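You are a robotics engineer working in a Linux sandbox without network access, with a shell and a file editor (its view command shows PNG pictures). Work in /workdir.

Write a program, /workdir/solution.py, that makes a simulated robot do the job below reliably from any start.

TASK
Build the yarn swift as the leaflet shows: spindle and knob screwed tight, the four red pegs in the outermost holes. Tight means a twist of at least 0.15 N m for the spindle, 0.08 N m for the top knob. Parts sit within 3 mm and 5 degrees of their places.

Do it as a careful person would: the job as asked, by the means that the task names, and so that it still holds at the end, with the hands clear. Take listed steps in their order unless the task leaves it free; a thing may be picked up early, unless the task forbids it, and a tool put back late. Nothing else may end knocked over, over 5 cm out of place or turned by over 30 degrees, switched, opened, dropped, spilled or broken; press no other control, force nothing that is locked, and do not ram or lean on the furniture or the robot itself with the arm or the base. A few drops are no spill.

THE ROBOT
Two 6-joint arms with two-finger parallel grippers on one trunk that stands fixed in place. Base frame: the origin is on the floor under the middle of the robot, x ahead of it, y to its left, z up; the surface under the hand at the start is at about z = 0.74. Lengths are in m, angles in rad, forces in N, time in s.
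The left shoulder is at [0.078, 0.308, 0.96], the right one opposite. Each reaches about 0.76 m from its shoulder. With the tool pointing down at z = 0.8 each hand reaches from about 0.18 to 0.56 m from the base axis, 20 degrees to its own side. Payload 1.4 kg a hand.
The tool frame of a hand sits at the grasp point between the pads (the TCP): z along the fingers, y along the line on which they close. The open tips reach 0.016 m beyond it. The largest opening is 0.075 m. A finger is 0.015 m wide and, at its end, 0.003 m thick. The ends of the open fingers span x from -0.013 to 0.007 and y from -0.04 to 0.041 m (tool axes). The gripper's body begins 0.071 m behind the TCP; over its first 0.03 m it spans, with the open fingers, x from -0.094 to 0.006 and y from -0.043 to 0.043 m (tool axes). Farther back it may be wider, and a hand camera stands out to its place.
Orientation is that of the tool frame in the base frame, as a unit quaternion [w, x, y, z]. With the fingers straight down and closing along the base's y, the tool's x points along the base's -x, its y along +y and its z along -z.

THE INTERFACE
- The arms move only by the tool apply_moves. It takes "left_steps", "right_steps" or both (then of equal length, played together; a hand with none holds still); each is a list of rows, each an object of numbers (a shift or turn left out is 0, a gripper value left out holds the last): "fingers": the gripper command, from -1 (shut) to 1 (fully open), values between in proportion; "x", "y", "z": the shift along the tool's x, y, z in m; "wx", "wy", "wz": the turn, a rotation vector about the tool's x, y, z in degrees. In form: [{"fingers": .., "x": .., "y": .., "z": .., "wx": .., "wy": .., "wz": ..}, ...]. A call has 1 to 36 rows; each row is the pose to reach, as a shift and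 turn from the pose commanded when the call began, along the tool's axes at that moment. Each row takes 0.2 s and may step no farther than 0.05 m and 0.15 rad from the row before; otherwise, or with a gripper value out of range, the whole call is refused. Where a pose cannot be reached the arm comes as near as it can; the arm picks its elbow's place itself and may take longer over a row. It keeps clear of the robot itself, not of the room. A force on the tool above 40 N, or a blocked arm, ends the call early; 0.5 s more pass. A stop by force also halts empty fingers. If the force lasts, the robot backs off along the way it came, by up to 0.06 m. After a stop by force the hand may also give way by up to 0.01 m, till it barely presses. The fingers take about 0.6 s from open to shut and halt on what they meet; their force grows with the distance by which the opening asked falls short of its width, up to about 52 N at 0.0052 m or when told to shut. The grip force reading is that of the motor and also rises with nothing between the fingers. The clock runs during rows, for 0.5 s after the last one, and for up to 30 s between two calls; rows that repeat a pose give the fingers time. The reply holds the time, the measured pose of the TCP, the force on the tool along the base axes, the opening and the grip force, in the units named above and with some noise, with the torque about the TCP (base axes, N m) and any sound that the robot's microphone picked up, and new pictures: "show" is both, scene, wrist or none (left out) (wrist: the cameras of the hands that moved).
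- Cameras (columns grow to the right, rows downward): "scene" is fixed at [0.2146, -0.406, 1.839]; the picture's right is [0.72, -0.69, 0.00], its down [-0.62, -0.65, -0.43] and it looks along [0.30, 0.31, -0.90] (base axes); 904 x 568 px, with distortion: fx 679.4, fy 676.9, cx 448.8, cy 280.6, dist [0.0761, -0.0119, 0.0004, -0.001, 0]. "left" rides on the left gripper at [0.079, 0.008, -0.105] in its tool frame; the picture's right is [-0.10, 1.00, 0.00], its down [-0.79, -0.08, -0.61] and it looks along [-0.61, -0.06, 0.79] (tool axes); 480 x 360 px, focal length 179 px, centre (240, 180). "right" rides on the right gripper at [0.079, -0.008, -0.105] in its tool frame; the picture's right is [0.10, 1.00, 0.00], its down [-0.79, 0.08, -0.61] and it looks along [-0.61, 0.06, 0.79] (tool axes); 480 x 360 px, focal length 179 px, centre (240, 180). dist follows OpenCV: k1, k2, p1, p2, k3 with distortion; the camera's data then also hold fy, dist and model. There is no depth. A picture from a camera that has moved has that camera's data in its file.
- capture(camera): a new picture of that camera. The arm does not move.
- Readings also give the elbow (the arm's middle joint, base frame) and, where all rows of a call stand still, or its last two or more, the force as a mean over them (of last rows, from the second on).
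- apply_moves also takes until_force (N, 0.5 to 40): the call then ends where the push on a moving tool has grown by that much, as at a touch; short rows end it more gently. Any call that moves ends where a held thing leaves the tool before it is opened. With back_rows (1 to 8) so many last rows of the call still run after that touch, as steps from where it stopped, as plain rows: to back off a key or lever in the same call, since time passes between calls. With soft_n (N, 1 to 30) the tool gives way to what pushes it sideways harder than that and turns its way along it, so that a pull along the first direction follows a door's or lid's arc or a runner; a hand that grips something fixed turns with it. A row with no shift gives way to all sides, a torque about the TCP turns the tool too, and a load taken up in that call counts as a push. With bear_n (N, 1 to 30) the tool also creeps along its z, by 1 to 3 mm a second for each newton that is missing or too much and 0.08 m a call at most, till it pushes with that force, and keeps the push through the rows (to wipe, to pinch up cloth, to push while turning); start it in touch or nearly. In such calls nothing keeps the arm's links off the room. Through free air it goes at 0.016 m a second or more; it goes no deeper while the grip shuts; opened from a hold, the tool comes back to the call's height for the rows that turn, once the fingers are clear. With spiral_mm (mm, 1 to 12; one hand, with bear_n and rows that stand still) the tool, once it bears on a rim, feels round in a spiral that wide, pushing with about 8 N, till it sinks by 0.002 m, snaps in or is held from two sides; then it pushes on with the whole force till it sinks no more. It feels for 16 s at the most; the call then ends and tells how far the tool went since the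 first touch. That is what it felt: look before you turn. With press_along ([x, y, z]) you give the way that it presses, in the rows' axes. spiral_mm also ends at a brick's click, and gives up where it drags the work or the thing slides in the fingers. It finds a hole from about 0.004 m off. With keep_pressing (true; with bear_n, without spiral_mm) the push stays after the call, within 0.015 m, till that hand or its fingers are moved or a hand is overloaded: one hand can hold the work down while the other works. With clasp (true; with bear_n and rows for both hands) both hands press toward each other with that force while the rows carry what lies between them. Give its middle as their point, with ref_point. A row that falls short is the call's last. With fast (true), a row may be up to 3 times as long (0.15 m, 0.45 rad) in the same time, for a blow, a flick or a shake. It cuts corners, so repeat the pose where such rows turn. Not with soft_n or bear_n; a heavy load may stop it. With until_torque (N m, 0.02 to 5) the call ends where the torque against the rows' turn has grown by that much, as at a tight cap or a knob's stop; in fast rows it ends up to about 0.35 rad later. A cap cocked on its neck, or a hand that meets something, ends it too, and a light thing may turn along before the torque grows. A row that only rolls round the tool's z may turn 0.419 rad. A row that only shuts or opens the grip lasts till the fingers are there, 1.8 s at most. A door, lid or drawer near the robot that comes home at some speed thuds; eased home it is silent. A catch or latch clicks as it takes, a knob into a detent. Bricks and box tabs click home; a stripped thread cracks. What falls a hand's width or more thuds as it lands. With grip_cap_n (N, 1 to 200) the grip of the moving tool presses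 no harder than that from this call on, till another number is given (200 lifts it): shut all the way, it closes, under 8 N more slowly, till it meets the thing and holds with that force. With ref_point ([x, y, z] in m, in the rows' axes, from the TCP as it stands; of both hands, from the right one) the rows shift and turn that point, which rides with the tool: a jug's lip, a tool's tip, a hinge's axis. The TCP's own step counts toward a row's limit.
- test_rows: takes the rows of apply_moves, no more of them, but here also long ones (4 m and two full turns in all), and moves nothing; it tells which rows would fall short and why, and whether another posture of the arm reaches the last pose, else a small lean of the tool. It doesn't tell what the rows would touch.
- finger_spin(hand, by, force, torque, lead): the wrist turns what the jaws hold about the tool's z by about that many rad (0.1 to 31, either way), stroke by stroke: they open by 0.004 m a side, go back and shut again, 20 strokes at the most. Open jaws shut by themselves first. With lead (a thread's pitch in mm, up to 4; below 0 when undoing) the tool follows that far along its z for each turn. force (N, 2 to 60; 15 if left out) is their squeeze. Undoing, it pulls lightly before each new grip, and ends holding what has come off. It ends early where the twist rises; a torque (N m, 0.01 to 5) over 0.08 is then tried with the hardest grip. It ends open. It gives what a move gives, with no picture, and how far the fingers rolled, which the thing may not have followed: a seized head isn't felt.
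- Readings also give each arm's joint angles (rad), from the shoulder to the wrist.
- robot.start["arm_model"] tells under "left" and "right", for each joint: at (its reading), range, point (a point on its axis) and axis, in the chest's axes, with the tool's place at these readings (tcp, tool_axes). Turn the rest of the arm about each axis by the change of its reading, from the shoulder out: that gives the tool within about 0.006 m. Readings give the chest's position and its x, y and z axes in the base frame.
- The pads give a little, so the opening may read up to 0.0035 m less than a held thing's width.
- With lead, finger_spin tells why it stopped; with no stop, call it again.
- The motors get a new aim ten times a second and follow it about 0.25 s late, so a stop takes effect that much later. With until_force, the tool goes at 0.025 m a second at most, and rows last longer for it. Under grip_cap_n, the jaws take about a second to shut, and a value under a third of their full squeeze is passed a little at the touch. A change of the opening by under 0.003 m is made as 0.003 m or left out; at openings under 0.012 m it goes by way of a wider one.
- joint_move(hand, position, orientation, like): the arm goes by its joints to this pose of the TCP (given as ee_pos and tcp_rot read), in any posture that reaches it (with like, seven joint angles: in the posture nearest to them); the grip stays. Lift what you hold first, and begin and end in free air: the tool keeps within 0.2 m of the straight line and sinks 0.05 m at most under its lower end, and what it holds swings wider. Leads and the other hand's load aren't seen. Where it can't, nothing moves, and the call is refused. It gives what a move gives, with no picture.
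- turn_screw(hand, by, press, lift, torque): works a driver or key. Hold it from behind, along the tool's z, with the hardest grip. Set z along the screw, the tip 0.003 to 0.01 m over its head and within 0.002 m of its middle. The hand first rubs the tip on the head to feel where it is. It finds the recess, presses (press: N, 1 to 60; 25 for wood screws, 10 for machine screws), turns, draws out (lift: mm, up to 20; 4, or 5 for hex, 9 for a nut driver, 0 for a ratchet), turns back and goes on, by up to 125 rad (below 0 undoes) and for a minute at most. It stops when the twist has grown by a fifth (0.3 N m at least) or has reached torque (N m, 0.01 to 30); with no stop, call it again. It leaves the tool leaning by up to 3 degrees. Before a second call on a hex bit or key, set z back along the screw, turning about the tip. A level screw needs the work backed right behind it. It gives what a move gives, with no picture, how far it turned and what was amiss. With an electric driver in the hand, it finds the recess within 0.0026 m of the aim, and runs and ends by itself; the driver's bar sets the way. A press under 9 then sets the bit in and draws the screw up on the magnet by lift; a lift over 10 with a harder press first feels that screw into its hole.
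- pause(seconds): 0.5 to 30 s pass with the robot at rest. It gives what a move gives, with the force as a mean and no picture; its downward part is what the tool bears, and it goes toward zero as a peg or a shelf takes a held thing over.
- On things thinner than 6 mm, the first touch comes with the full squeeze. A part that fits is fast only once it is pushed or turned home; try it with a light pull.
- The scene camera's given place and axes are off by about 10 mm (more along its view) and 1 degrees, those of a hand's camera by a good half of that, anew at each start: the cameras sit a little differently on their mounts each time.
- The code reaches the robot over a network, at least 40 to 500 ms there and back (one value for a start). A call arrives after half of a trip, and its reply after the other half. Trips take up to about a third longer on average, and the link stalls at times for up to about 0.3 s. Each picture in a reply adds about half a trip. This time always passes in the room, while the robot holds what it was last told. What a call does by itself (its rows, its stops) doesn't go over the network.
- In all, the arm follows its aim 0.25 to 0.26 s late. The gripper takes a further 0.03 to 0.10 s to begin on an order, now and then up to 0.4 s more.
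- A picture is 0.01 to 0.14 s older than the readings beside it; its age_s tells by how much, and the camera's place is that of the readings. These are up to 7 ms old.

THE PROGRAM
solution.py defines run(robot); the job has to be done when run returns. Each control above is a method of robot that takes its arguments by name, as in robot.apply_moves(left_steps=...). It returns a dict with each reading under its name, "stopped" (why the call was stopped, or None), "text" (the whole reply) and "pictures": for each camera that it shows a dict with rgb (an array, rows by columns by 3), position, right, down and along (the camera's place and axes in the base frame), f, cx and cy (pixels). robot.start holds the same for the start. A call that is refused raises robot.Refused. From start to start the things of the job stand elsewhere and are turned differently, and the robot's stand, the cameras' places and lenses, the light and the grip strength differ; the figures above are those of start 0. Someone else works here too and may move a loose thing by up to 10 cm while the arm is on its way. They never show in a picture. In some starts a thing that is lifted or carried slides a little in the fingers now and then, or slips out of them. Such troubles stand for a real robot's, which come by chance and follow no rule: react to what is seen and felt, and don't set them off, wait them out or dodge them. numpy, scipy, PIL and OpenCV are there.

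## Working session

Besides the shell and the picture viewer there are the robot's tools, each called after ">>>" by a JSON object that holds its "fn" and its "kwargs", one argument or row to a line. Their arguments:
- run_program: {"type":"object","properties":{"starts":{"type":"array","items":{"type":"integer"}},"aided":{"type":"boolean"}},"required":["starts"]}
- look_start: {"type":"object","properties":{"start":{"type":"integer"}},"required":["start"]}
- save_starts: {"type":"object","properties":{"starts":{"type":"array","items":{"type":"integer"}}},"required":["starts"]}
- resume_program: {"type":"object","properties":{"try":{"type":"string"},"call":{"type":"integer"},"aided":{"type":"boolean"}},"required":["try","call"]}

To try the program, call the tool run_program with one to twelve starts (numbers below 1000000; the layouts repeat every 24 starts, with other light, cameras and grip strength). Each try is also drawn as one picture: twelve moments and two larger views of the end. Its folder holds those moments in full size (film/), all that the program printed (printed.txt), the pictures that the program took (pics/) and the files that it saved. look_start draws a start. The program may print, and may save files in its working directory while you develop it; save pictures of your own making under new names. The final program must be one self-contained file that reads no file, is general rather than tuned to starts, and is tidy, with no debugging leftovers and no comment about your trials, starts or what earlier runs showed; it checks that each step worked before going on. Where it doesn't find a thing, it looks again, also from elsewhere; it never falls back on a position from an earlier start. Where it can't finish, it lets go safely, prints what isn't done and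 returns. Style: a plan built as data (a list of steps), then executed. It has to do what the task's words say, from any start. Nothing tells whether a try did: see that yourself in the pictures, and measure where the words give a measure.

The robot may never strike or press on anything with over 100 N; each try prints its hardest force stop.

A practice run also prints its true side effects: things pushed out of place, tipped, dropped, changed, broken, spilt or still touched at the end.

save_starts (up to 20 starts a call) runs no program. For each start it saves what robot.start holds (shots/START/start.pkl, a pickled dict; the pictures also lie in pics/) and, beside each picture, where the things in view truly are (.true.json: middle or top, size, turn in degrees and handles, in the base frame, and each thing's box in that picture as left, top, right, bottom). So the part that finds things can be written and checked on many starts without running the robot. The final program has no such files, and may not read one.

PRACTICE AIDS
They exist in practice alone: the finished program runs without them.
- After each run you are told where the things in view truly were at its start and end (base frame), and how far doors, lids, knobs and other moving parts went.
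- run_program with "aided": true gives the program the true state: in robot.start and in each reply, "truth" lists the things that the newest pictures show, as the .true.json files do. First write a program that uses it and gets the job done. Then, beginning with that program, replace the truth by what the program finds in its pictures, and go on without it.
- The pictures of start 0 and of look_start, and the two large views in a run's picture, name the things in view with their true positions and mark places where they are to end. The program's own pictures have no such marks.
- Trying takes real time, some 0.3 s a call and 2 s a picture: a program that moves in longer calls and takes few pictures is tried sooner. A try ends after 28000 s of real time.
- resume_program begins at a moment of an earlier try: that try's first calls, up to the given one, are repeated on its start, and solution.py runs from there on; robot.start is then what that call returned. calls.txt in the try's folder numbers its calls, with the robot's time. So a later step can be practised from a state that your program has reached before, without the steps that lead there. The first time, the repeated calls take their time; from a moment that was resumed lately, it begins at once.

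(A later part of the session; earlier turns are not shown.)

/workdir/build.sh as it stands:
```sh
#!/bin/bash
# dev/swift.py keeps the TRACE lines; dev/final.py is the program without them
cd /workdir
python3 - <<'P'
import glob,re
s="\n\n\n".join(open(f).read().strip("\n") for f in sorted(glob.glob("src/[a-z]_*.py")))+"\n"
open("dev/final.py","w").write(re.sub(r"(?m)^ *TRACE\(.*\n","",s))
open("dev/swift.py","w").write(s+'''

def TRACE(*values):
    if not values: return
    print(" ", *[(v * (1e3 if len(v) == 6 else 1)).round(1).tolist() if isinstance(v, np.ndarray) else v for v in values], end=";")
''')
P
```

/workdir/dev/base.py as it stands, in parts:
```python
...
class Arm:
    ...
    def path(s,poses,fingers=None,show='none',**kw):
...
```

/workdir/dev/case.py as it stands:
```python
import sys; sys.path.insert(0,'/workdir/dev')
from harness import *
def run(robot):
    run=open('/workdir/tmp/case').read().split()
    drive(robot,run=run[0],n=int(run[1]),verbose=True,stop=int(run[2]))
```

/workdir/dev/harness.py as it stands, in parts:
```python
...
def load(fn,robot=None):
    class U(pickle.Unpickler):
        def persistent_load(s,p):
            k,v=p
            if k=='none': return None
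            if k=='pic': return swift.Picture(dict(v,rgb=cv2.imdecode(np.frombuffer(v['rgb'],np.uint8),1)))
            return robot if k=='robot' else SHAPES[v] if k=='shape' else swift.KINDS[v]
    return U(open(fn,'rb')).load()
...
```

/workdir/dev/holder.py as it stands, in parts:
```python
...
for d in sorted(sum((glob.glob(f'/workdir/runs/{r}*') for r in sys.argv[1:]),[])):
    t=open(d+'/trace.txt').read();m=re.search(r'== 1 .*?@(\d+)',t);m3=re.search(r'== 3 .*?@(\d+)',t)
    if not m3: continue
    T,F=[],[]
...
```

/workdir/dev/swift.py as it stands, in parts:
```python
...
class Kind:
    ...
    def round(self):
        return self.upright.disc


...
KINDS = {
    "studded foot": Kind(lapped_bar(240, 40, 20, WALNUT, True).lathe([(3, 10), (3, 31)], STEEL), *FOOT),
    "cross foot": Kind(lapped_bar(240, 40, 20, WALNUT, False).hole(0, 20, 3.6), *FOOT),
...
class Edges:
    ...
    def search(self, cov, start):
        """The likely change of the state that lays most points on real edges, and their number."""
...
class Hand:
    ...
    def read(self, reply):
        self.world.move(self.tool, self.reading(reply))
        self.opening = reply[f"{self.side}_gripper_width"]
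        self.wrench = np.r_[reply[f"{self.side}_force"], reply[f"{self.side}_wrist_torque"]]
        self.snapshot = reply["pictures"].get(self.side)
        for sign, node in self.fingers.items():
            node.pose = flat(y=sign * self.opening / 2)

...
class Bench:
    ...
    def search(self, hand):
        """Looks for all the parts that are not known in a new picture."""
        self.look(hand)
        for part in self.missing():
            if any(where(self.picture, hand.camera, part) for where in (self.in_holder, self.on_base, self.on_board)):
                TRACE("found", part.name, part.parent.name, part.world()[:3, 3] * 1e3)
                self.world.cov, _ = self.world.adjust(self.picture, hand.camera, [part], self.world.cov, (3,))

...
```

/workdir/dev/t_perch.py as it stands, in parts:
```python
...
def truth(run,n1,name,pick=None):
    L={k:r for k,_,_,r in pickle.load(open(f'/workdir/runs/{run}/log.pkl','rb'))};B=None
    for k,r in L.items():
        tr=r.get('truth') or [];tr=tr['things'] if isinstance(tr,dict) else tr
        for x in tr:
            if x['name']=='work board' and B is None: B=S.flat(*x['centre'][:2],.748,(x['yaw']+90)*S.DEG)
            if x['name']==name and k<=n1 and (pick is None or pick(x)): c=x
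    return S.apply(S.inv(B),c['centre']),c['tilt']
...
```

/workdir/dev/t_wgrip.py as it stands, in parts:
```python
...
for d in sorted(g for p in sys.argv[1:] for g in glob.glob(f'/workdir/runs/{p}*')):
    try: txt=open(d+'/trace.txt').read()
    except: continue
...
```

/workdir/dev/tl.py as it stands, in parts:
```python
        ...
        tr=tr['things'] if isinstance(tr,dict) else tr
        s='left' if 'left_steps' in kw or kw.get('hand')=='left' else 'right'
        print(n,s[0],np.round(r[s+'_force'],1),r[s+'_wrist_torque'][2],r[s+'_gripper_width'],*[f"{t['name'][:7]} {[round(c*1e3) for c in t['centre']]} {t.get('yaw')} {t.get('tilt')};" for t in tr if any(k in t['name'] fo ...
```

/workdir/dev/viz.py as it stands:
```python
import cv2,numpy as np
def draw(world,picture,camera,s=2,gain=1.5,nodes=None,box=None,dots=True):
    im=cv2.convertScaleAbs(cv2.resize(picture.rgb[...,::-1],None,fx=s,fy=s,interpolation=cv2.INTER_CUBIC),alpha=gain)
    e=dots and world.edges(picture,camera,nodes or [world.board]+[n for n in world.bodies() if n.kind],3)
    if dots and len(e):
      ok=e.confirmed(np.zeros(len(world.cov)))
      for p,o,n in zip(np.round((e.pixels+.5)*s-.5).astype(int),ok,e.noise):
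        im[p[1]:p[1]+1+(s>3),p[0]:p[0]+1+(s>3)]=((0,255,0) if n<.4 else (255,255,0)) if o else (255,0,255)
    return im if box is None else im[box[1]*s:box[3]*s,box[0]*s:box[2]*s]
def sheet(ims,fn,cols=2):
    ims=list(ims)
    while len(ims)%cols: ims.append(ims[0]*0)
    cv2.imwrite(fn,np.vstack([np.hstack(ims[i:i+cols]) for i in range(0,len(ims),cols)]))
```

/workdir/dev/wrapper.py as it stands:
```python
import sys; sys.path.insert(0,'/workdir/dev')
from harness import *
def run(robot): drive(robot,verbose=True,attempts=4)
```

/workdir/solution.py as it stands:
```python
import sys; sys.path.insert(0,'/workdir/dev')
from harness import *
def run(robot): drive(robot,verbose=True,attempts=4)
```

```bash
cd /workdir && cat src/d_*.py
```

```text
# ---------------------------------------------------------------------------------------------
# Hands
# ---------------------------------------------------------------------------------------------

WIDEST = 0.075
FRICTION = np.array([4, 11, 7, 5, 5, 5]) * 1e-3     # how far each joint trails its command
STIFFNESS = np.array([80, 80, 80, 10, 10, 10])      # N m for each radian by which it trails
ROW = ("x", "y", "z", "wx", "wy", "wz")


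def eased(count):
    """Shares of a way that begins and ends slowly."""
    shares = np.arange(1, count + 1) / count
    return shares * shares * (3 - 2 * shares)


def raised(pose, height):
    return flat(z=height) @ pose


def line(start, end, shares):
    turn = twist(inv(start) @ end)[3:]
    return np.array([frame(start[:3, 3] + share * (end - start)[:3, 3],
                           start[:3, :3] @ cv2.Rodrigues(share * turn)[0]) for share in shares])


class Hand:
    """An arm with its gripper and camera. Poses are true ones, as far as the world estimate knows."""

    def __init__(self, robot, world, side):
        self.robot, self.world, self.side = robot, world, side
        sign = SIDES[side]
        along = unit(np.array([-0.6084, -0.06 * sign, 0.7913]))
        down = unit(np.cross(along, [-0.0977 * sign, 0.9952, 0]))
        mount = frame((0.0795, 0.0075 * sign, -0.105), np.c_[np.cross(down, along), down, along])
        self.stand = world.add(Node("stand", world.trunk, flat(0.011, 0, -0.004)), spread(10, 5, 4, 0.4, 0.4, 0.1))
        self.tool = world.add(Tool(side, self.stand, self.reading(robot.start)), np.r_[Tool.OFFSETS, Tool.WOBBLE])
        self.camera = world.add(Node("camera", self.tool, mount, CAMERA), spread(6, 6, 6, 0.35, 0.35, 0.35))
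        self.fingers = {sign: world.add(Node("finger", self.tool, np.eye(4), FINGERS[sign])) for sign in FINGERS}
        self.aim = self.command = self.tool.angles
        self.friction, self.trim = FRICTION, np.zeros(6)
        self.held = self.source = None     # the part in the fingers, and the tool's pose where it was taken
        self.read(robot.start)

    @property
    def pose(self):
        return self.tool.world()

    def reading(self, reply):
        w, *xyz = reply[f"{self.side}_tcp_rot"]
        return backward(self.side, frame(reply[f"{self.side}_ee_pos"], Rotation.from_quat([*xyz, w]).as_matrix()))

    def read(self, reply):
        self.world.move(self.tool, self.reading(reply))
        self.opening = reply[f"{self.side}_gripper_width"]
        self.wrench = np.r_[reply[f"{self.side}_force"], reply[f"{self.side}_wrist_torque"]]
        self.snapshot = reply["pictures"].get(self.side)
        for sign, node in self.fingers.items():
            node.pose = flat(y=sign * self.opening / 2)

    def angles(self, poses):
        """The joint readings at which the tool truly has these poses."""
        return backward(self.side, inv(self.stand.world()) @ poses) - self.tool.offsets()

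    def pose_at(self, angles):
        return self.stand.world() @ forward(self.side, angles + self.tool.offsets())[0]

    def cloud(self, opening):
        """Points on the hand in the tool's axes, with the fingers this far apart."""
        fingers = [shape.cloud + (0, sign * opening / 2, 0) for sign, shape in FINGERS.items()]
        return np.vstack([*fingers, PALM.cloud, apply(self.camera.pose, CAMERA.cloud)])

    def reaches(self, poses, opening, spare):
        """Which poses leave the joints so much to spare and keep the hand off the robot's trunk."""
        angles = self.angles(poses)
        fine, cloud = slack(angles) > spare, self.cloud(opening)
        for index in np.argwhere(fine & (apply(inv(self.stand.world()), poses[..., :3, 3])[..., 0] < 0.34)):
            x, y, z = apply(forward(self.side, angles[tuple(index)])[0], cloud).T
            in_stand, in_shoulder = (x < 0.17) & (z < 0.87), (np.hypot(x - 0.06, abs(y) - 0.3) < 0.09) & (z < 1.03)
            fine[tuple(index)] = not (in_stand | in_shoulder).any()
        return fine

    def bias(self, point, force, torque=(0, 0, 0)):
        """How far the joints must be told beyond where they are to exert a wrench at a point."""
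        screws = adjoint(self.stand.world()) @ self.tool.screws
        return np.r_[force, np.cross(point, force) + torque] @ screws / STIFFNESS

    def send(self, commands, opening=None, **options):
        """Plays joint commands as rows, with as many rows between them as the step limits ask for."""
        path, turn = [self.command], 0.28 if options.get("fast") else 0.14
        for command in commands:
            step = twist(inv(forward(self.side, path[-1])[0]) @ forward(self.side, command)[0])
            count = 1 + int(max(np.linalg.norm(step[:3]) / 0.045, np.linalg.norm(step[3:]) / turn))
            path += list(np.linspace(path[-1], command, count + 1)[1:])
        path = np.clip(path[1:], LOWEST - [0, 0, 0.08, 0, 0, 0], HIGHEST - 0.003)
        grip = {} if opening is None else {"fingers": float(np.clip(2 * opening / WIDEST - 1, -1, 1))}
        for chunk in np.array_split(path, 1 + (len(path) - 1) // 36):
            origin = inv(forward(self.side, self.command)[0])
            steps = [twist(origin @ forward(self.side, angles)[0]) / np.repeat([1, DEG], 3) for angles in chunk]
            rows = [dict(zip(ROW, step.tolist()), **grip) for step in steps]
            reply = self.robot.apply_moves(**{f"{self.side}_steps": rows}, **options)
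            self.command = chunk[-1]
            self.read(reply)
            if reply["stopped"] or "out of reach" in reply["text"]:
                self.anchor()
                if self.held and "left the tool" in reply["text"]:
                    part, self.held = self.held, None
                    raise Lost(part)
                raise Trouble(f"the {self.side} arm was stopped: {reply['stopped'] or 'out of reach'}")

    def anchor(self):
        """Sets the command to where the arm is, after a stop has left it unknown."""
        self.aim = self.command = np.clip(self.tool.angles, LOWEST + 0.01, HIGHEST - 0.01)
        pose = forward(self.side, self.command)[0]
        orientation = np.roll(Rotation.from_matrix(pose[:3, :3]).as_quat(), 1).tolist()
        with suppress(self.robot.Refused):
            self.read(self.robot.joint_move(hand=self.side, position=pose[:3, 3].tolist(), orientation=orientation))

    def follow(self, path, bias=None, **options):
        """Goes through joint angles, leading each joint by its friction in the way that it has to go.

        A bias presses on something. Without one the way is free, and what is left over improves the lead.
        """
        if slack(path[-1]) < -0.01:
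            raise Trouble(f"the {self.side} arm does not reach far enough")
        at, commands = self.tool.angles, []
        load = self.bias(self.held.world()[:3, 3], self.held.kind.weight * UP) if self.held else 0
        for angles in path:
            way = np.tanh((angles - at) / 0.001)
            commands.append(angles + self.friction * way + self.trim + load + (0 if bias is None else bias))
            at = angles - np.clip(angles - at, -0.001, 0.001)
        self.aim = path[-1]
        self.send(commands + commands[-1:], **options)
        if bias is None:
            miss = np.clip(self.aim - self.tool.angles, -0.01, 0.01)
            self.trim = np.clip(self.trim + 0.5 * miss, -0.02, 0.02)
            self.friction = np.clip(self.friction + 0.3 * miss * way, FRICTION / 2, FRICTION * 2)

    def glide(self, pose, speed=0.1, **options):
        """Goes straight to a pose."""
        way = twist(inv(self.pose) @ pose)
        count = 2 + int(max(np.linalg.norm(way[:3]) / speed, np.linalg.norm(way[3:]) / (5 * speed)) / 0.2)
        self.follow(self.angles(line(self.pose, pose, eased(count))), **options)

    def land(self, pose, before=(), **options):
        """Comes down on a pose from just above it, where the joints' friction is best known."""
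        path = [raised(way, 8 * MM) for way in before]
        path += [raised(pose, height * MM) for height in (6, 8, 8, 6, 3.5, 1.2, 0)]
        self.follow(self.angles(np.array(path)), **options)

    def relax(self):
        """Stops pressing on what the hand touches."""
        self.follow([self.tool.angles], 0)

    def grip(self, opening, **options):
        self.send([self.command] * 2, opening, **options)

    def picture(self):
        data, self.snapshot = self.snapshot, None
        return Picture(data or self.robot.capture(camera=self.side)["pictures"][self.side])
```

```bash
cd /workdir && cat > dev/t_tight.py <<'P'
"""t_tight.py batches: the end of the spindle's tightening"""
import sys,glob,re,pickle,numpy as np
for b in sys.argv[1:]:
  for d in sorted(glob.glob(f'/workdir/runs/{b}_start*')):
    t=open(d+'/trace.txt').read()
    m=re.search(r'\n== 3 .*?@(\d+)',t);m4=re.search(r'\n== 4 .*?@(\d+)',t)
    if not m or not m4: continue
    a,z=int(m.group(1)),int(m4.group(1));seg=t[m.start():m4.start()]
    log=[e for e in pickle.load(open(d+'/log.pkl','rb')) if a<=e[0]<=z]
    side='left' if any('left_steps' in e[2] for e in log[10:14]) else 'right'
    ys=[(x['yaw'],x['centre']) for e in log for x in ((e[3].get('truth') or {}).get('things',[]) if isinstance(e[3].get('truth'),dict) else e[3].get('truth') or []) if x['name']=='studded foot']
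    rd=[float(v) for v in re.findall(r'\d+:(-?\d\.\d+);',seg)]
    small=[e[3] for e in log if e[1]=='apply_moves' and len(e[2].get(side+'_steps',[]))==2 and 'fingers' not in e[2][side+'_steps'][0]]
    fz=np.median([r[side+'_force'][2] for r in small[-8:]]);fxy=np.median([np.hypot(*r[side+'_force'][:2]) for r in small[-8:]])
    q=small[-1][side+'_tcp_rot'];lean=np.degrees(np.arccos(-(1-2*(q[1]**2+q[2]**2))))
    print(d[17:].replace('_start',' '),side[0],'x%.3f y%.3f'%tuple(ys[0][1][:2]),'turn %3.0f'%((ys[0][0]-ys[-1][0]+30)%360-30),'shift %2.0f'%(1e3*np.hypot(*np.subtract(ys[0][1],ys[-1][1])[:2])),'lean %2.0f Fz %4.1f Fxy %3.1f'%(lean,fz,fxy),'med %.2f'%np.median(rd),*['%2.0f'%(100*v) for v in rd[-7:]])
P
python3 dev/t_tight.py 068 073 060 059
```

```text
 109 l x0.486 y0.054 turn   8 shift  4 lean  6 Fz  9.7 Fxy 4.9 med 0.09 33 23 22 26 28 30 34
 183 l x0.435 y0.050 turn   0 shift  4 lean  2 Fz 12.6 Fxy 3.7 med 0.06  5 17 13 14 23 34 39
 184 l x0.485 y0.100 turn   1 shift  0 lean  6 Fz 13.6 Fxy 3.4 med 0.08 10 15 24 23 28 40 35
 185 l x0.503 y0.058 turn   3 shift  6 lean  8 Fz 10.2 Fxy 2.9 med 0.08 13 19 28 30 16 34 41
 186 r x0.441 y0.006 turn   5 shift  1 lean  6 Fz 12.1 Fxy 4.6 med 0.08 10 14 14 20 30 35 32
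 187 l x0.442 y0.157 turn   1 shift  1 lean  3 Fz 14.0 Fxy 2.9 med 0.07  6 11 15 20 24 32 40
 188 r x0.492 y-0.036 turn   1 shift  1 lean 11 Fz 12.4 Fxy 2.1 med 0.07 11  9 13 23 29 40 50
 189 l x0.536 y0.165 turn   2 shift  2 lean  8 Fz 11.2 Fxy 2.6 med 0.05  8 10  9 14 21 29 35
 190 l x0.486 y0.057 turn   0 shift  3 lean  4 Fz 14.5 Fxy 3.5 med 0.06  8 13 18 17 22 32 43
 191 l x0.485 y0.050 turn   0 shift  1 lean 12 Fz 11.9 Fxy 3.5 med 0.07  4  9 12 14 21 33 37
 192 l x0.493 y-0.002 turn  11 shift  2 lean 22 Fz 11.4 Fxy 4.2 med 0.10 27 32 24 31 27 34 35
 193 r x0.484 y0.000 turn   3 shift  4 lean 14 Fz 11.1 Fxy 2.9 med 0.07 13 15 20 16 18 35 40
 180472 l x0.484 y0.098 turn   2 shift  4 lean  7 Fz 14.1 Fxy 3.1 med 0.06  8 13 13 14 23 34 37
 249110 l x0.434 y0.160 turn   0 shift  0 lean  4 Fz 12.5 Fxy 2.8 med 0.08 22 26 24 17 27 40 40
 390238 l x0.486 y0.058 turn  12 shift  3 lean  8 Fz  8.6 Fxy 2.9 med 0.06 15 25 20 24 35 26 32
 394114 r x0.491 y0.000 turn   3 shift  5 lean 12 Fz 10.2 Fxy 3.1 med 0.07 12 11 17 31 21 13 31
 404160 l x0.493 y-0.002 turn   1 shift  2 lean 19 Fz 11.6 Fxy 4.3 med 0.08  8  8 12 18 26 40 34
 48006 l x0.494 y0.159 turn   1 shift  2 lean  5 Fz 14.4 Fxy 2.9 med 0.05  7 13 16 13 22 34 42
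 566306 l x0.485 y0.050 turn   1 shift  4 lean  7 Fz 11.8 Fxy 3.7 med 0.08  5 10 15 25 31 37 44
 587178 r x0.441 y0.005 turn   2 shift  7 lean  6 Fz 10.6 Fxy 5.6 med 0.08 12 17 18 18 24 35 33
 734768 r x0.485 y0.000 turn 123 shift 17 lean 13 Fz  9.2 Fxy 5.8 med 0.20 14 26 39 31 25 20 34
 740180 r x0.491 y-0.037 turn   1 shift  2 lean 11 Fz 11.3 Fxy 2.7 med 0.06  6  5 11 21 24 29 40
 836068 l x0.441 y0.060 turn   1 shift  3 lean nan Fz 11.7 Fxy 3.4 med 0.06  3  9  7  9 14 34 44
 83964 l x0.435 y0.049 turn   1 shift  4 lean nan Fz 13.4 Fxy 2.8 med 0.08  5 11 13 21 24 36 46
 168 l x0.495 y-0.001 turn   0 shift  1 lean 21 Fz 11.3 Fxy 3.0 med 0.07 10 15 17 31 21 29 45
 171 l x0.434 y0.050 turn   2 shift  2 lean  3 Fz 14.3 Fxy 2.4 med 0.06  7 16 19 11 23 30 33
 172 l x0.442 y0.061 turn   2 shift  2 lean nan Fz 13.1 Fxy 3.4 med 0.06  6 13 17 23 29 40 37
 174 l x0.497 y0.158 turn   2 shift  1 lean  6 Fz 12.9 Fxy 2.9 med 0.06  7  9 16 23 24 31 42
 175 l x0.483 y0.011 turn   0 shift  4 lean 11 Fz 10.6 Fxy 2.3 med 0.08 11  8 10 13 17 31 34
 176 r x0.485 y0.000 turn   9 shift  5 lean 17 Fz 10.2 Fxy 2.8 med 0.09 13 21 12 15 31 33 30
 177 r x0.486 y0.000 turn   9 shift  7 lean 12 Fz  9.9 Fxy 2.8 med 0.08 23 26 27 15 27 42 30
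 178 r x0.490 y0.000 turn   3 shift  1 lean 13 Fz 11.4 Fxy 4.4 med 0.08 14 17 17  8 23 39 44
 179 l x0.485 y0.050 turn   7 shift  5 lean  5 Fz 12.4 Fxy 5.3 med 0.07 12 20 24 28 32 25 35
 180 l x0.434 y0.050 turn   1 shift  1 lean  2 Fz 13.8 Fxy 3.6 med 0.07  6  7 11 22 27 31 46
 181 l x0.491 y0.056 turn   0 shift  1 lean  6 Fz 13.3 Fxy 3.8 med 0.08  7  8 14 10 21 36 34
 182 l x0.434 y0.160 turn   8 shift  8 lean  4 Fz 13.8 Fxy 2.8 med 0.07 20 18 18 30 35 23 42
 159 l x0.435 y0.050 turn   2 shift  4 lean  4 Fz 13.8 Fxy 3.3 med 0.06 12 13 11 17 27 32 42
 160 l x0.484 y0.101 turn   2 shift  1 lean  4 Fz 14.4 Fxy 3.7 med 0.08 10 13 19 27 30 38 53
 161 l x0.501 y0.059 turn  14 shift  5 lean  9 Fz  9.8 Fxy 2.3 med 0.06 17 23 19 20 34 27 29
 162 r x0.441 y0.006 turn   6 shift 13 lean  6 Fz 10.7 Fxy 3.0 med 0.10 22 25 29 30 27 35 44
 163 l x0.441 y0.157 turn   2 shift  1 lean nan Fz 13.9 Fxy 3.0 med 0.05 16 23 15 18 25 29 39
 164 r x0.490 y-0.034 turn   1 shift  3 lean 10 Fz 12.7 Fxy 2.7 med 0.05  7 10 16 21 23 33 40
 165 l x0.537 y0.166 turn   6 shift  7 lean  9 Fz 10.6 Fxy 2.4 med 0.07 18 24 10 16 29 35 30
 166 l x0.484 y0.057 turn   2 shift  1 lean  3 Fz 14.8 Fxy 2.8 med 0.07 11 19 20 13 21 33 36
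 167 l x0.484 y0.050 turn   8 shift  2 lean 12 Fz  9.0 Fxy 2.4 med 0.06  5 11 16 24 31 29 27
 168 l x0.494 y-0.002 turn   0 shift  2 lean 20 Fz 11.4 Fxy 4.2 med 0.07 12 21 26 21 20 40 45
 169 r x0.484 y0.000 turn   6 shift  4 lean 14 Fz 10.7 Fxy 3.7 med 0.08 19 25 11 20 31 23 46
 170 l x0.486 y0.050 turn   1 shift  2 lean  9 Fz 10.7 Fxy 3.1 med 0.06  7  4  5 13 15 31 35/workdir/dev/t_tight.py:15: RuntimeWarning: invalid value encountered in arccos
  q=small[-1][side+'_tcp_rot'];lean=np.degrees(np.arccos(-(1-2*(q[1]**2+q[2]**2))))
```

```bash
cd /workdir && python3 - <<'P'
import sys; sys.path.insert(0,'dev'); from rep import rep
rep('torque=0.23, press=14)','torque=0.23, press=20)')
P
./build.sh; sed -i 's/np.arccos(-(1-2\*(q\[1\]\*\*2+q\[2\]\*\*2)))/np.arccos(min(1,-(1-2*(q[1]**2+q[2]**2))))/' dev/t_tight.py; cp dev/case.py solution.py; echo 073_start734768 51 5 > tmp/case
```

```text
(no output)
```

>>> {"fn": "resume_program", "kwargs": {
  "try": "073_start734768",
  "call": 51,
  "aided": true
}}

```text
start 734768: the program ran to its end; ended at 441 s after 142 calls; force stops 0; side effects: none; picture: runs/074_start734768/film.png
truly, at the start (base frame, m): studded foot middle [0.485, 0.0, 0.763], turned -90.0 degrees; cross foot middle [0.475, -0.335, 0.758], turned 0.0 degrees; wooden collar middle [0.555, -0.152, 0.768], turned -46.0 degrees; bearing ring middle [0.55, -0.265, 0.752], turned -90.0 degrees; lower arm middle [0.278, 0.0, 0.757], turned -90.0 degrees; upper arm middle [0.338, 0.0, 0.757], turned -90.0 degrees; brass washer middle [0.305, -0.27, 0.758], turned -90.0 degrees; skein peg middle [0.56, 0.325, 0.796], turned -90.0 degrees; skein peg middle [0.49, 0.325, 0.796], turned -90.0 degrees; skein peg middle [0.56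, 0.27, 0.796], turned -90.0 degrees; skein peg middle [0.49, 0.27, 0.796], turned -90.0 degrees; spindle middle [0.56, 0.19, 0.788], turned -90.0 degrees; top knob middle [0.45, -0.255, 0.757], turned -90.0 degrees; tea towel middle [0.402, 0.501, 0.76], its own corners [[0.445, 0.488, 0.741], [0.481, 0.608, 0.742], [0.404, 0.588, 0.742], [0.287, 0.444, 0.741]], 24% lying open; work board middle [0.43, 0.0, 0.752], turned -90.0 degrees; swift leaflet middle [0.737, -0.325, 0.873], turned -90.0 degrees
truly, at the end (base frame, m): studded foot middle [0.479, -0.005, 0.764], turned -91.0 degrees; cross foot middle [0.478, -0.004, 0.758], turned -1.0 degrees; wooden collar middle [0.479, -0.004, 0.788], turned -25.0 degrees; bearing ring middle [0.55, -0.265, 0.752], turned -90.0 degrees; lower arm middle [0.278, 0.0, 0.757], turned -90.0 degrees; upper arm middle [0.338, 0.0, 0.757], turned -90.0 degrees; brass washer middle [0.305, -0.27, 0.758], turned -90.0 degrees; skein peg middle [0.56, 0.325, 0.796], turned -90.0 degrees; skein peg middle [0.49, 0.325, 0.796], turned -90.0 degrees; skein peg middle [0.56, 0.27, 0.796], turned -90.0 degrees; skein peg middle [0.49, 0.27, 0.796], turned -90.0 degrees; spindle middle [0.479, -0.005, 0.808], turned -147.0 degrees; top knob middle [0.45, -0.255, 0.757], turned -90.0 degrees; work board middle [0.43, 0.0, 0.752], turned -90.0 degrees; swift leaflet middle [0.737, -0.325, 0.873], turned -90.0 degrees; tea towel middle [0.402, 0.501, 0.76], its own corners [[0.445, 0.488, 0.741], [0.481, 0.608, 0.742], [0.404, 0.588, 0.742], [0.287, 0.444, 0.741]], 24% lying open
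3@159/219s 4@193/316s
```

```bash
cd /workdir && python3 dev/t_tight.py 074; python3 - <<'P'
import pickle,numpy as np
for run,lo,hi in (('074_start734768',120,159),('073_start734768',120,153)):
    print(run)
    for n,name,kw,r in pickle.load(open(f'runs/{run}/log.pkl','rb')):
        if lo<=n<=hi and name=='apply_moves' and 'right_steps' in kw and len(kw['right_steps'])==2 and 'fingers' not in kw['right_steps'][0]:
            print(n,(np.array(r['right_ee_pos'])*1e3).round(1),r['right_force'],r['right_wrist_torque'][2],r['right_gripper_force'])
P
```

```text
 734768 r x0.485 y0.000 turn   1 shift  8 lean 17 Fz 15.4 Fxy 2.4 med 0.09  8 15 18 11 19 32 38
074_start734768
125 [480.2  18.4 802.2] [-5.7, -4.1, -2.0] -0.01 50.1
132 [475.3  16.6 793.5] [-3.9, -1.6, 14.0] 0.08 49.7
133 [476.3  17.1 793.6] [-3.5, -1.3, 14.0] 0.1 50.2
134 [476.8  17.6 793.6] [0.7, 1.4, 15.6] 0.09 49.6
135 [477.   17.5 793.8] [1.9, 1.7, 15.1] 0.1 50.9
136 [477.4  17.4 793.9] [0.7, 1.4, 16.1] 0.11 50.1
137 [478.5  17.7 794.1] [3.0, 2.2, 15.4] 0.02 49.4
138 [478.8  17.9 794.2] [4.2, 3.2, 14.7] 0.15 50.2
139 [479.   17.4 793.9] [1.6, 2.8, 16.0] 0.09 49.5
146 [476.6  11.6 792.7] [-1.4, -1.1, 16.2] 0.14 50.0
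147 [477.5  10.6 793. ] [4.1, 1.6, 16.0] 0.08 49.9
148 [475.7  11.8 792.7] [2.1, 0.5, 16.5] 0.15 50.4
149 [475.9  11.1 792.7] [0.5, -0.6, 15.5] 0.18 50.4
150 [475.6  12.3 792.6] [0.6, 0.8, 15.3] 0.11 50.7
151 [475.5  12.4 792.2] [1.9, 1.9, 15.0] 0.19 50.0
152 [475.2  12.2 792. ] [-3.0, -2.5, 13.6] 0.32 50.4
153 [475.2  12.4 791.8] [-3.4, -2.6, 13.8] 0.38 50.2
073_start734768
125 [472.4  14.9 795.7] [-1.9, -1.0, 9.0] 0.1 49.7
126 [473.3  15.  796.3] [-1.6, -1.7, 9.0] 0.09 50.6
127 [473.8  15.1 796.3] [0.0, 0.4, 10.2] 0.11 50.3
128 [474.2  15.3 796.3] [-0.3, -0.6, 9.6] 0.1 49.7
129 [475.1  16.2 796.7] [4.7, 3.5, 10.3] 0.12 50.2
130 [475.   15.9 796.2] [3.0, 2.7, 10.0] 0.12 50.2
131 [475.1  15.3 796. ] [-4.8, -2.4, 9.1] 0.1 49.8
132 [475.   14.8 795.6] [-5.0, -3.5, 9.5] 0.07 49.3
139 [474.4  11.3 793.7] [3.1, 0.8, 8.3] 0.13 50.4
140 [474.1  11.2 793.4] [5.1, 4.5, 10.4] 0.12 50.3
141 [473.7  11.5 793.8] [4.2, 3.0, 8.9] 0.2 50.2
142 [473.6  11.2 793.6] [1.4, -0.4, 9.8] 0.22 49.7
143 [473.1  12.  793.3] [1.8, 0.0, 9.3] 0.14 49.8
144 [473.   12.5 793.1] [1.2, 0.1, 9.3] 0.21 49.8
145 [472.9  12.5 793.2] [-2.2, -2.4, 7.8] 0.34 50.1
146 [472.1  13.4 793.2] [-1.8, -0.8, 7.4] 0.29 50.5
147 [472.3  13.2 793.1] [-3.3, -2.6, 7.3] 0.2 50.0
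148 [470.9  13.8 793.1] [-3.7, -1.3, 7.9] 0.23 49.9
149 [471.   15.4 793.6] [3.9, 3.1, 9.1] 0.24 50.0
150 [470.8  15.  793.2] [3.1, 2.7, 9.6] 0.35 50.1
```

```bash
cd /workdir && for s in 390238 48006; do echo "#### $s"; awk '/^== 9 /,/^== 11 /' runs/073_start$s/trace.txt | sed 's/   look/ look/' | tr '\n' ' ' | sed 's/  */ /g' | cut -c1-4500; echo; done
```

```text
#### 390238
== 9 put the washer on @244 t=617 carry right 1.26 False; look[246] 0.94 washer 56 0.95 look[247] 0.85 washer 55 0.76 look[248] 0.82 washer 54 0.57 STRAYED washer; look[251] 0.89 washer 45 0.87 err[0, 1, 1]t1/5 look[252] 0.84 studded foot 566 0.83 washer 45 0.78 err[1, 1, 0]t2/6 look[253] 0.88 studded foot 597 0.88 washer 45 0.78 err[1, 0, 0]t5/0 D; look[255] 0.89 studded foot 606 0.89 washer 41 0.80 err[0, 1, 0]t5/0 0.1(-0.2,-0.1); D; look[257] 0.88 studded foot 590 0.89 washer 41 0.80 err[0, 1, 1]t6/1 -1.3(1.8,2.5); look[260] 0.80 studded foot 601 0.77 washer 60 0.28 left [0.1, 0.1, 9.1, 10.2, -9.8, 0.0] 60 0.28;!! 9 @260 the washer does not sit right in fit>bring>place [([416, 96, 839], -82.0, 15)] == 9 put the washer on @260 t=653 carry left 0.66 False; STRAYED washer; look[265] 0.87 washer 0 0.00 STRAYED washer; look[266] 0.84 washer 0 0.00 look[267] 0.85 washer 27 0.96 !! 9 @269 the fingers did not close on the washer in fit>bring>take>shut [([417, 99, 840], -78.0, 13)] == 9 put the washer on @269 t=674 STRAYED studded foot; look[273] 0.93 studded foot 534 0.90 washer 15 0.93 left [0.2, -0.4, 1.4, 25.9, -22.5, 0.3] 15 0.93; truth [([416, 97, 836], -80.0, 0)] foot [([416, 97, 764], -103.0, 0)] studd [0, 0, -1] washe [0, 0, 1] == 10 see that the washer lies flat @273 t=680 look[274] 0.88 studded foot 570 0.82 washer 16 0.94 left [-0.6, -0.5, -0.3, 47.9, -27.8, 0.7] 16 0.94; look[277] 0.89 studded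 foot 648 0.87 washer 64 0.95 left [-0.5, 0.2, 0.4, 51.0, -21.2, 0.7] 64 0.95; look[281] 0.93 studded foot 652 0.92 washer 10 1.00 left [-0.3, 0.1, 1.1, 2.8, -8.3, 0.0] 10 1.0; look[284] 0.87 studded foot 589 0.83 washer 40 0.88 left [-0.3, 0.3, -0.2, -94.1, -37.8, -1.2] 40 0.88; truth [([416, 97, 836], -78.0, 0)] foot [([416, 97, 764], -103.0, 0)] studd [0, 0, -1] washe [0, 0, -1] == 11 set the knob on the spindle @284 t=763 

#### 48006
== 9 put the washer on @222 t=562 carry left 0.75 False; look[223] 0.94 washer 61 0.95 look[224] 0.91 washer 66 0.89 look[225] 0.92 washer 68 0.99 look[227] 0.92 washer 53 0.75 err[0, 1, -1]t4/2 look[228] 0.79 studded foot 544 0.74 washer 49 0.73 err[-1, 1, 0]t5/2 look[229] 0.82 studded foot 539 0.79 washer 49 0.86 err[-1, 1, 0]t5/0 D; look[231] 0.80 studded foot 568 0.77 washer 49 0.82 err[0, 1, 0]t5/0 -0.3(-0.3,0.6); look[234] 0.78 studded foot 603 0.73 washer 66 0.20 !! 9 @234 the washer is not where it was in fit>bring>place>seated>sight>expect [([403, 116, 839], -64.0, 13)] == 9 put the washer on @234 t=586 look[238] 0.88 look[239] 0.91 found washer studded foot [-33.1, -50.4, 82.0]; look[240] 0.84 studded foot 622 0.80 washer 68 0.51 left [0.2, 1.0, 1.0, 10.5, -119.5, -0.7] 68 0.51; truth [([403, 116, 839], -64.0, 13)] foot [([404, 116, 764], -93.0, 0)] studd [0, 0, -1] washe [1, 0, -3] == 10 see that the washer lies flat @240 t=594 look[241] 0.84 studded foot 642 0.80 washer 63 0.89 left [0.7, -0.3, -0.5, -27.1, -82.3, 1.1] 63 0.89; look[244] 0.80 studded foot 630 0.77 washer 69 0.91 left [-1.2, -0.9, 0.6, 99.6, -40.9, -2.0] 69 0.91; look[248] 0.89 studded foot 738 0.89 washer 64 0.95 left [0.0, -0.2, -0.1, -59.6, 49.1, -1.5] 64 0.95; look[251] 0.83 studded foot 610 0.79 washer 34 0.85 left [-0.3, 0.1, -0.7, -34.9, -31.5, 0.6] 34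 0.85; truth [([404, 116, 836], -64.0, 0)] foot [([404, 116, 764], -93.0, 0)] studd [0, -1, -1] washe [0, 0, -1] == 11 set the knob on the spindle @251 t=673 
```

```bash
cd /workdir && cat dev/zoom.py; grep -h "^!! \(9\|10\) " runs/0[4-7][0-9]_start*/trace.txt | cut -c1-170 | tail -30
```

```text
"""zoom.py part half scale run:n ... : crops round a part, raw above and with the model below"""
import sys,glob; sys.path.insert(0,'/workdir/dev')
from harness import *
from swift import *
from viz import *
name,h,s=sys.argv[1],int(sys.argv[2]),int(sys.argv[3]);A=[];B=[]
for a in sys.argv[4:]:
    run,n=a.split(':');d=glob.glob(f'/workdir/runs/{run}*')[0]
    W,pic,cam,focus=load(f'{d}/obs/{int(n):04d}.pkl');seen=W.observe(pic,cam,focus)
    k=next(k for k in W.nodes if k.name==name);c=pic.project(apply(inv(cam.world())@k.world(),k.shape.cloud.mean(0))).astype(int)
    c=np.clip(c,h,pic.size-h);box=[c[0]-h,c[1]-h,c[0]+h,c[1]+h];print(a,W.of(seen,k).count,round(W.of(seen,k).share,2))
    A.append(draw(W,pic,cam,s,2.0,nodes=[W.table],box=box,dots=False).copy());B.append(draw(W,pic,cam,s,2.0,nodes=[k],box=box,dots=True).copy())
sheet(A+B,'/workdir/tmp/w.png',len(A))
!! 9 @237 the washer is not where it was in fit>bring>place>seated>sight [([404, 89, 839], -60.0, 14)]
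!! 9 @270 the washer is not where it was in fit>bring>place>seated>sight>expect [([403, 35, 839], -51.0, 15)]
!! 9 @240 the washer is not where it was in fit>bring>place>seated>sight>expect [([397, 116, 839], -63.0, 14)]
!! 9 @257 the washer is not where it was in fit>bring>place>seated>sight>expect [([403, 49, 839], -60.0, 14)]
!! 9 @259 the washer is not where it was in fit>bring>place>travel>follow [([304, -103, 758], -92.0, 0)]
!! 9 @282 the washer is not where it was in fit>bring>place>travel>follow [([384, 78, 836], -61.0, 0)]
!! 9 @329 not found: washer in recover>find [([384, 78, 836], -61.0, 0)]
!! 9 @377 not found: washer in recover>find [([384, 78, 836], -61.0, 0)]
!! 9 @425 not found: washer in recover>find [([384, 78, 836], -61.0, 0)]
!! 10 @280 the washer is not where it was in jiggle>seated>sight>expect [([421, 93, 836], -90.0, 0)]
!! 9 @237 the fingers did not close on the washer in fit>bring>take>shut [([261, -222, 764], -110.0, 56)]
!! 9 @242 the washer is not where it was in fit>bring>take>reach>sight>expect [([262, -226, 760], -111.0, 59)]
!! 9 @270 the fingers did not close on the washer in fit>bring>take>shut [([264, -226, 762], -116.0, 89)]
!! 9 @281 the right arm was stopped: stopped in row 1 (right hand): the force on the tool passed its limit at 40 N (the readings are from after the stop); the commanded p
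!! 9 @231 no hand can bring the washer to its place in fit>bring>route [([255, -220, 758], -90.0, 0)]
!! 9 @234 no hand can bring the washer to its place in fit>bring>route [([255, -220, 758], -90.0, 0)]
!! 9 @236 no hand can bring the washer to its place in fit>bring>route [([255, -220, 758], -90.0, 0)]
!! 9 @238 no hand can bring the washer to its place in fit>bring>route [([255, -220, 758], -90.0, 0)]
!! 9 @240 no hand can bring the washer to its place in fit>bring>route [([255, -220, 758], -90.0, 0)]
!! 9 @242 no hand can bring the washer to its place in fit>bring>route [([255, -220, 758], -90.0, 0)]
!! 9 @269 the fingers did not close on the washer in fit>bring>take>shut [([417, 99, 840], -78.0, 13)]
!! 9 @234 the washer is not where it was in fit>bring>place>seated>sight>expect [([403, 116, 839], -64.0, 13)]
```

```bash
cd /workdir && sed -e "s/== 3 /== 12 /; s/== 4 /== 13 /; s/spindle's/knob's/" dev/t_tight.py > dev/t_tight2.py && python3 dev/t_tight2.py 068 073 060 | cut -c1-110
```

```text
 109 l x0.421 y0.093 turn   0 shift  4 lean  0 Fz  8.8 Fxy 2.9 med 0.06  8 10  6 19 15 36 41
 184 l x0.404 y0.129 turn   6 shift  2 lean  2 Fz  9.4 Fxy 3.1 med 0.07  9  9 12 15 17 51 46
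 185 l x0.414 y0.097 turn   4 shift  2 lean  5 Fz  8.7 Fxy 3.2 med 0.05  1  5 11 10 12 33 32
 186 l x0.401 y0.039 turn   0 shift  0 lean  3 Fz  9.3 Fxy 3.1 med 0.07  1  7  9 11 18 26 43
 187 l x0.398 y0.118 turn   8 shift  3 lean  3 Fz  7.5 Fxy 2.1 med 0.04  0  8 13 13 17 31 34
 188 r x0.393 y0.000 turn   9 shift  4 lean  2 Fz  8.9 Fxy 3.1 med 0.06  3  9 13 18 20 39 38
 189 l x0.433 y0.123 turn   1 shift  2 lean  0 Fz  8.2 Fxy 2.2 med 0.05  2  9 10 14 14 33 43
 190 l x0.416 y0.096 turn   0 shift  4 lean  0 Fz  8.2 Fxy 3.3 med 0.05  5  9 13 13 18 39 31
 191 l x0.419 y0.088 turn   0 shift  3 lean  2 Fz  8.4 Fxy 2.7 med 0.05  4  5  7 12 14 20 31
 192 l x0.409 y0.032 turn  12 shift  2 lean  2 Fz  8.2 Fxy 2.9 med 0.06  5 12 11 13 20 44 37
 193 l x0.427 y0.035 turn  10 shift  1 lean  1 Fz  7.9 Fxy 3.7 med 0.08  4 10 12 16 18 23 25
 180472 l x0.408 y0.128 turn   1 shift  1 lean  4 Fz  8.9 Fxy 1.4 med 0.06  8  8 14 15 18 37 49
 249110 l x0.395 y0.121 turn   0 shift  1 lean  1 Fz  8.4 Fxy 2.7 med 0.07  6 10 10 13 14 26 29
 390238 l x0.416 y0.097 turn   7 shift  3 lean  4 Fz  8.4 Fxy 2.4 med 0.05  2  8 16 11 18 39 33
 394114 l x0.426 y0.037 turn   2 shift  1 lean  0 Fz  8.2 Fxy 4.5 med 0.04  3  6 12 11 15 19 39
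 404160 l x0.407 y0.034 turn   9 shift  2 lean  4 Fz  7.8 Fxy 3.2 med 0.05  9  9 14 16 16 39 35
 48006 l x0.404 y0.115 turn   0 shift  1 lean  5 Fz  8.3 Fxy 3.2 med 0.05  4  4  7 12 22 16 42
 566306 l x0.409 y0.086 turn   4 shift  3 lean  2 Fz  6.8 Fxy 2.3 med 0.06  6  8 16 14 18 25 35
 587178 l x0.402 y0.041 turn   1 shift  1 lean  3 Fz  8.3 Fxy 2.5 med 0.07  8  6  4 13 12 24 50
 734768 l x0.416 y0.037 turn  13 shift  4 lean  0 Fz  8.3 Fxy 3.3 med 0.07  8 10 11 18 17 33 35
 740180 r x0.386 y-0.002 turn   1 shift  1 lean  3 Fz  9.5 Fxy 3.4 med 0.06  8  6  7 14 17 24 47
 836068 l x0.396 y0.095 turn   1 shift  1 lean  3 Fz  8.3 Fxy 3.1 med 0.06  6  8 14 14 16 31 47
 83964 l x0.392 y0.084 turn   0 shift  2 lean  3 Fz  8.3 Fxy 3.2 med 0.07  7  8 13 11 20 28 37
 168 l x0.411 y0.033 turn  10 shift  3 lean  5 Fz  9.0 Fxy 2.6 med 0.05  2  7 14 15 18 35 26
 171 l x0.393 y0.083 turn   1 shift  3 lean  2 Fz  7.2 Fxy 2.9 med 0.06  1  4  6 13 18 20 44
 172 l x0.400 y0.093 turn   1 shift  2 lean  0 Fz  9.4 Fxy 3.4 med 0.07  9  6 10 10 15 38 53
 174 l x0.397 y0.115 turn   1 shift  1 lean  0 Fz  8.6 Fxy 3.5 med 0.05  3  3  6  4 13 21 21
 175 l x0.415 y0.050 turn   7 shift  2 lean  3 Fz  8.8 Fxy 3.8 med 0.08  7 14 11 15 15 51 31
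 176 l x0.425 y0.036 turn   8 shift  4 lean  2 Fz  7.9 Fxy 4.7 med 0.06  8 13 13 16 15 43 27
 177 l x0.424 y0.038 turn   7 shift  1 lean  4 Fz  8.9 Fxy 3.7 med 0.07  6  8 14 19 14 39 25
 178 l x0.423 y0.036 turn   5 shift  2 lean  4 Fz  8.2 Fxy 2.4 med 0.06  4 10  7 16 14 26 43
 179 l x0.431 y0.084 turn   0 shift  3 lean  4 Fz  8.4 Fxy 3.3 med 0.05  5 10 11 14 17 20 32
 180 l x0.393 y0.083 turn   6 shift  2 lean  0 Fz  8.9 Fxy 3.6 med 0.06  4  6 12 13 17 31 36
 181 l x0.415 y0.091 turn   2 shift  2 lean  0 Fz  8.0 Fxy 2.7 med 0.07  7  4 15 15 16 29 36
 182 l x0.396 y0.120 turn   0 shift  2 lean  1 Fz  8.0 Fxy 3.4 med 0.05  7  4  5  9 15 23 38
```

```bash
cd /workdir
cp dev/wrapper.py solution.py
```

```text
(no output)
```

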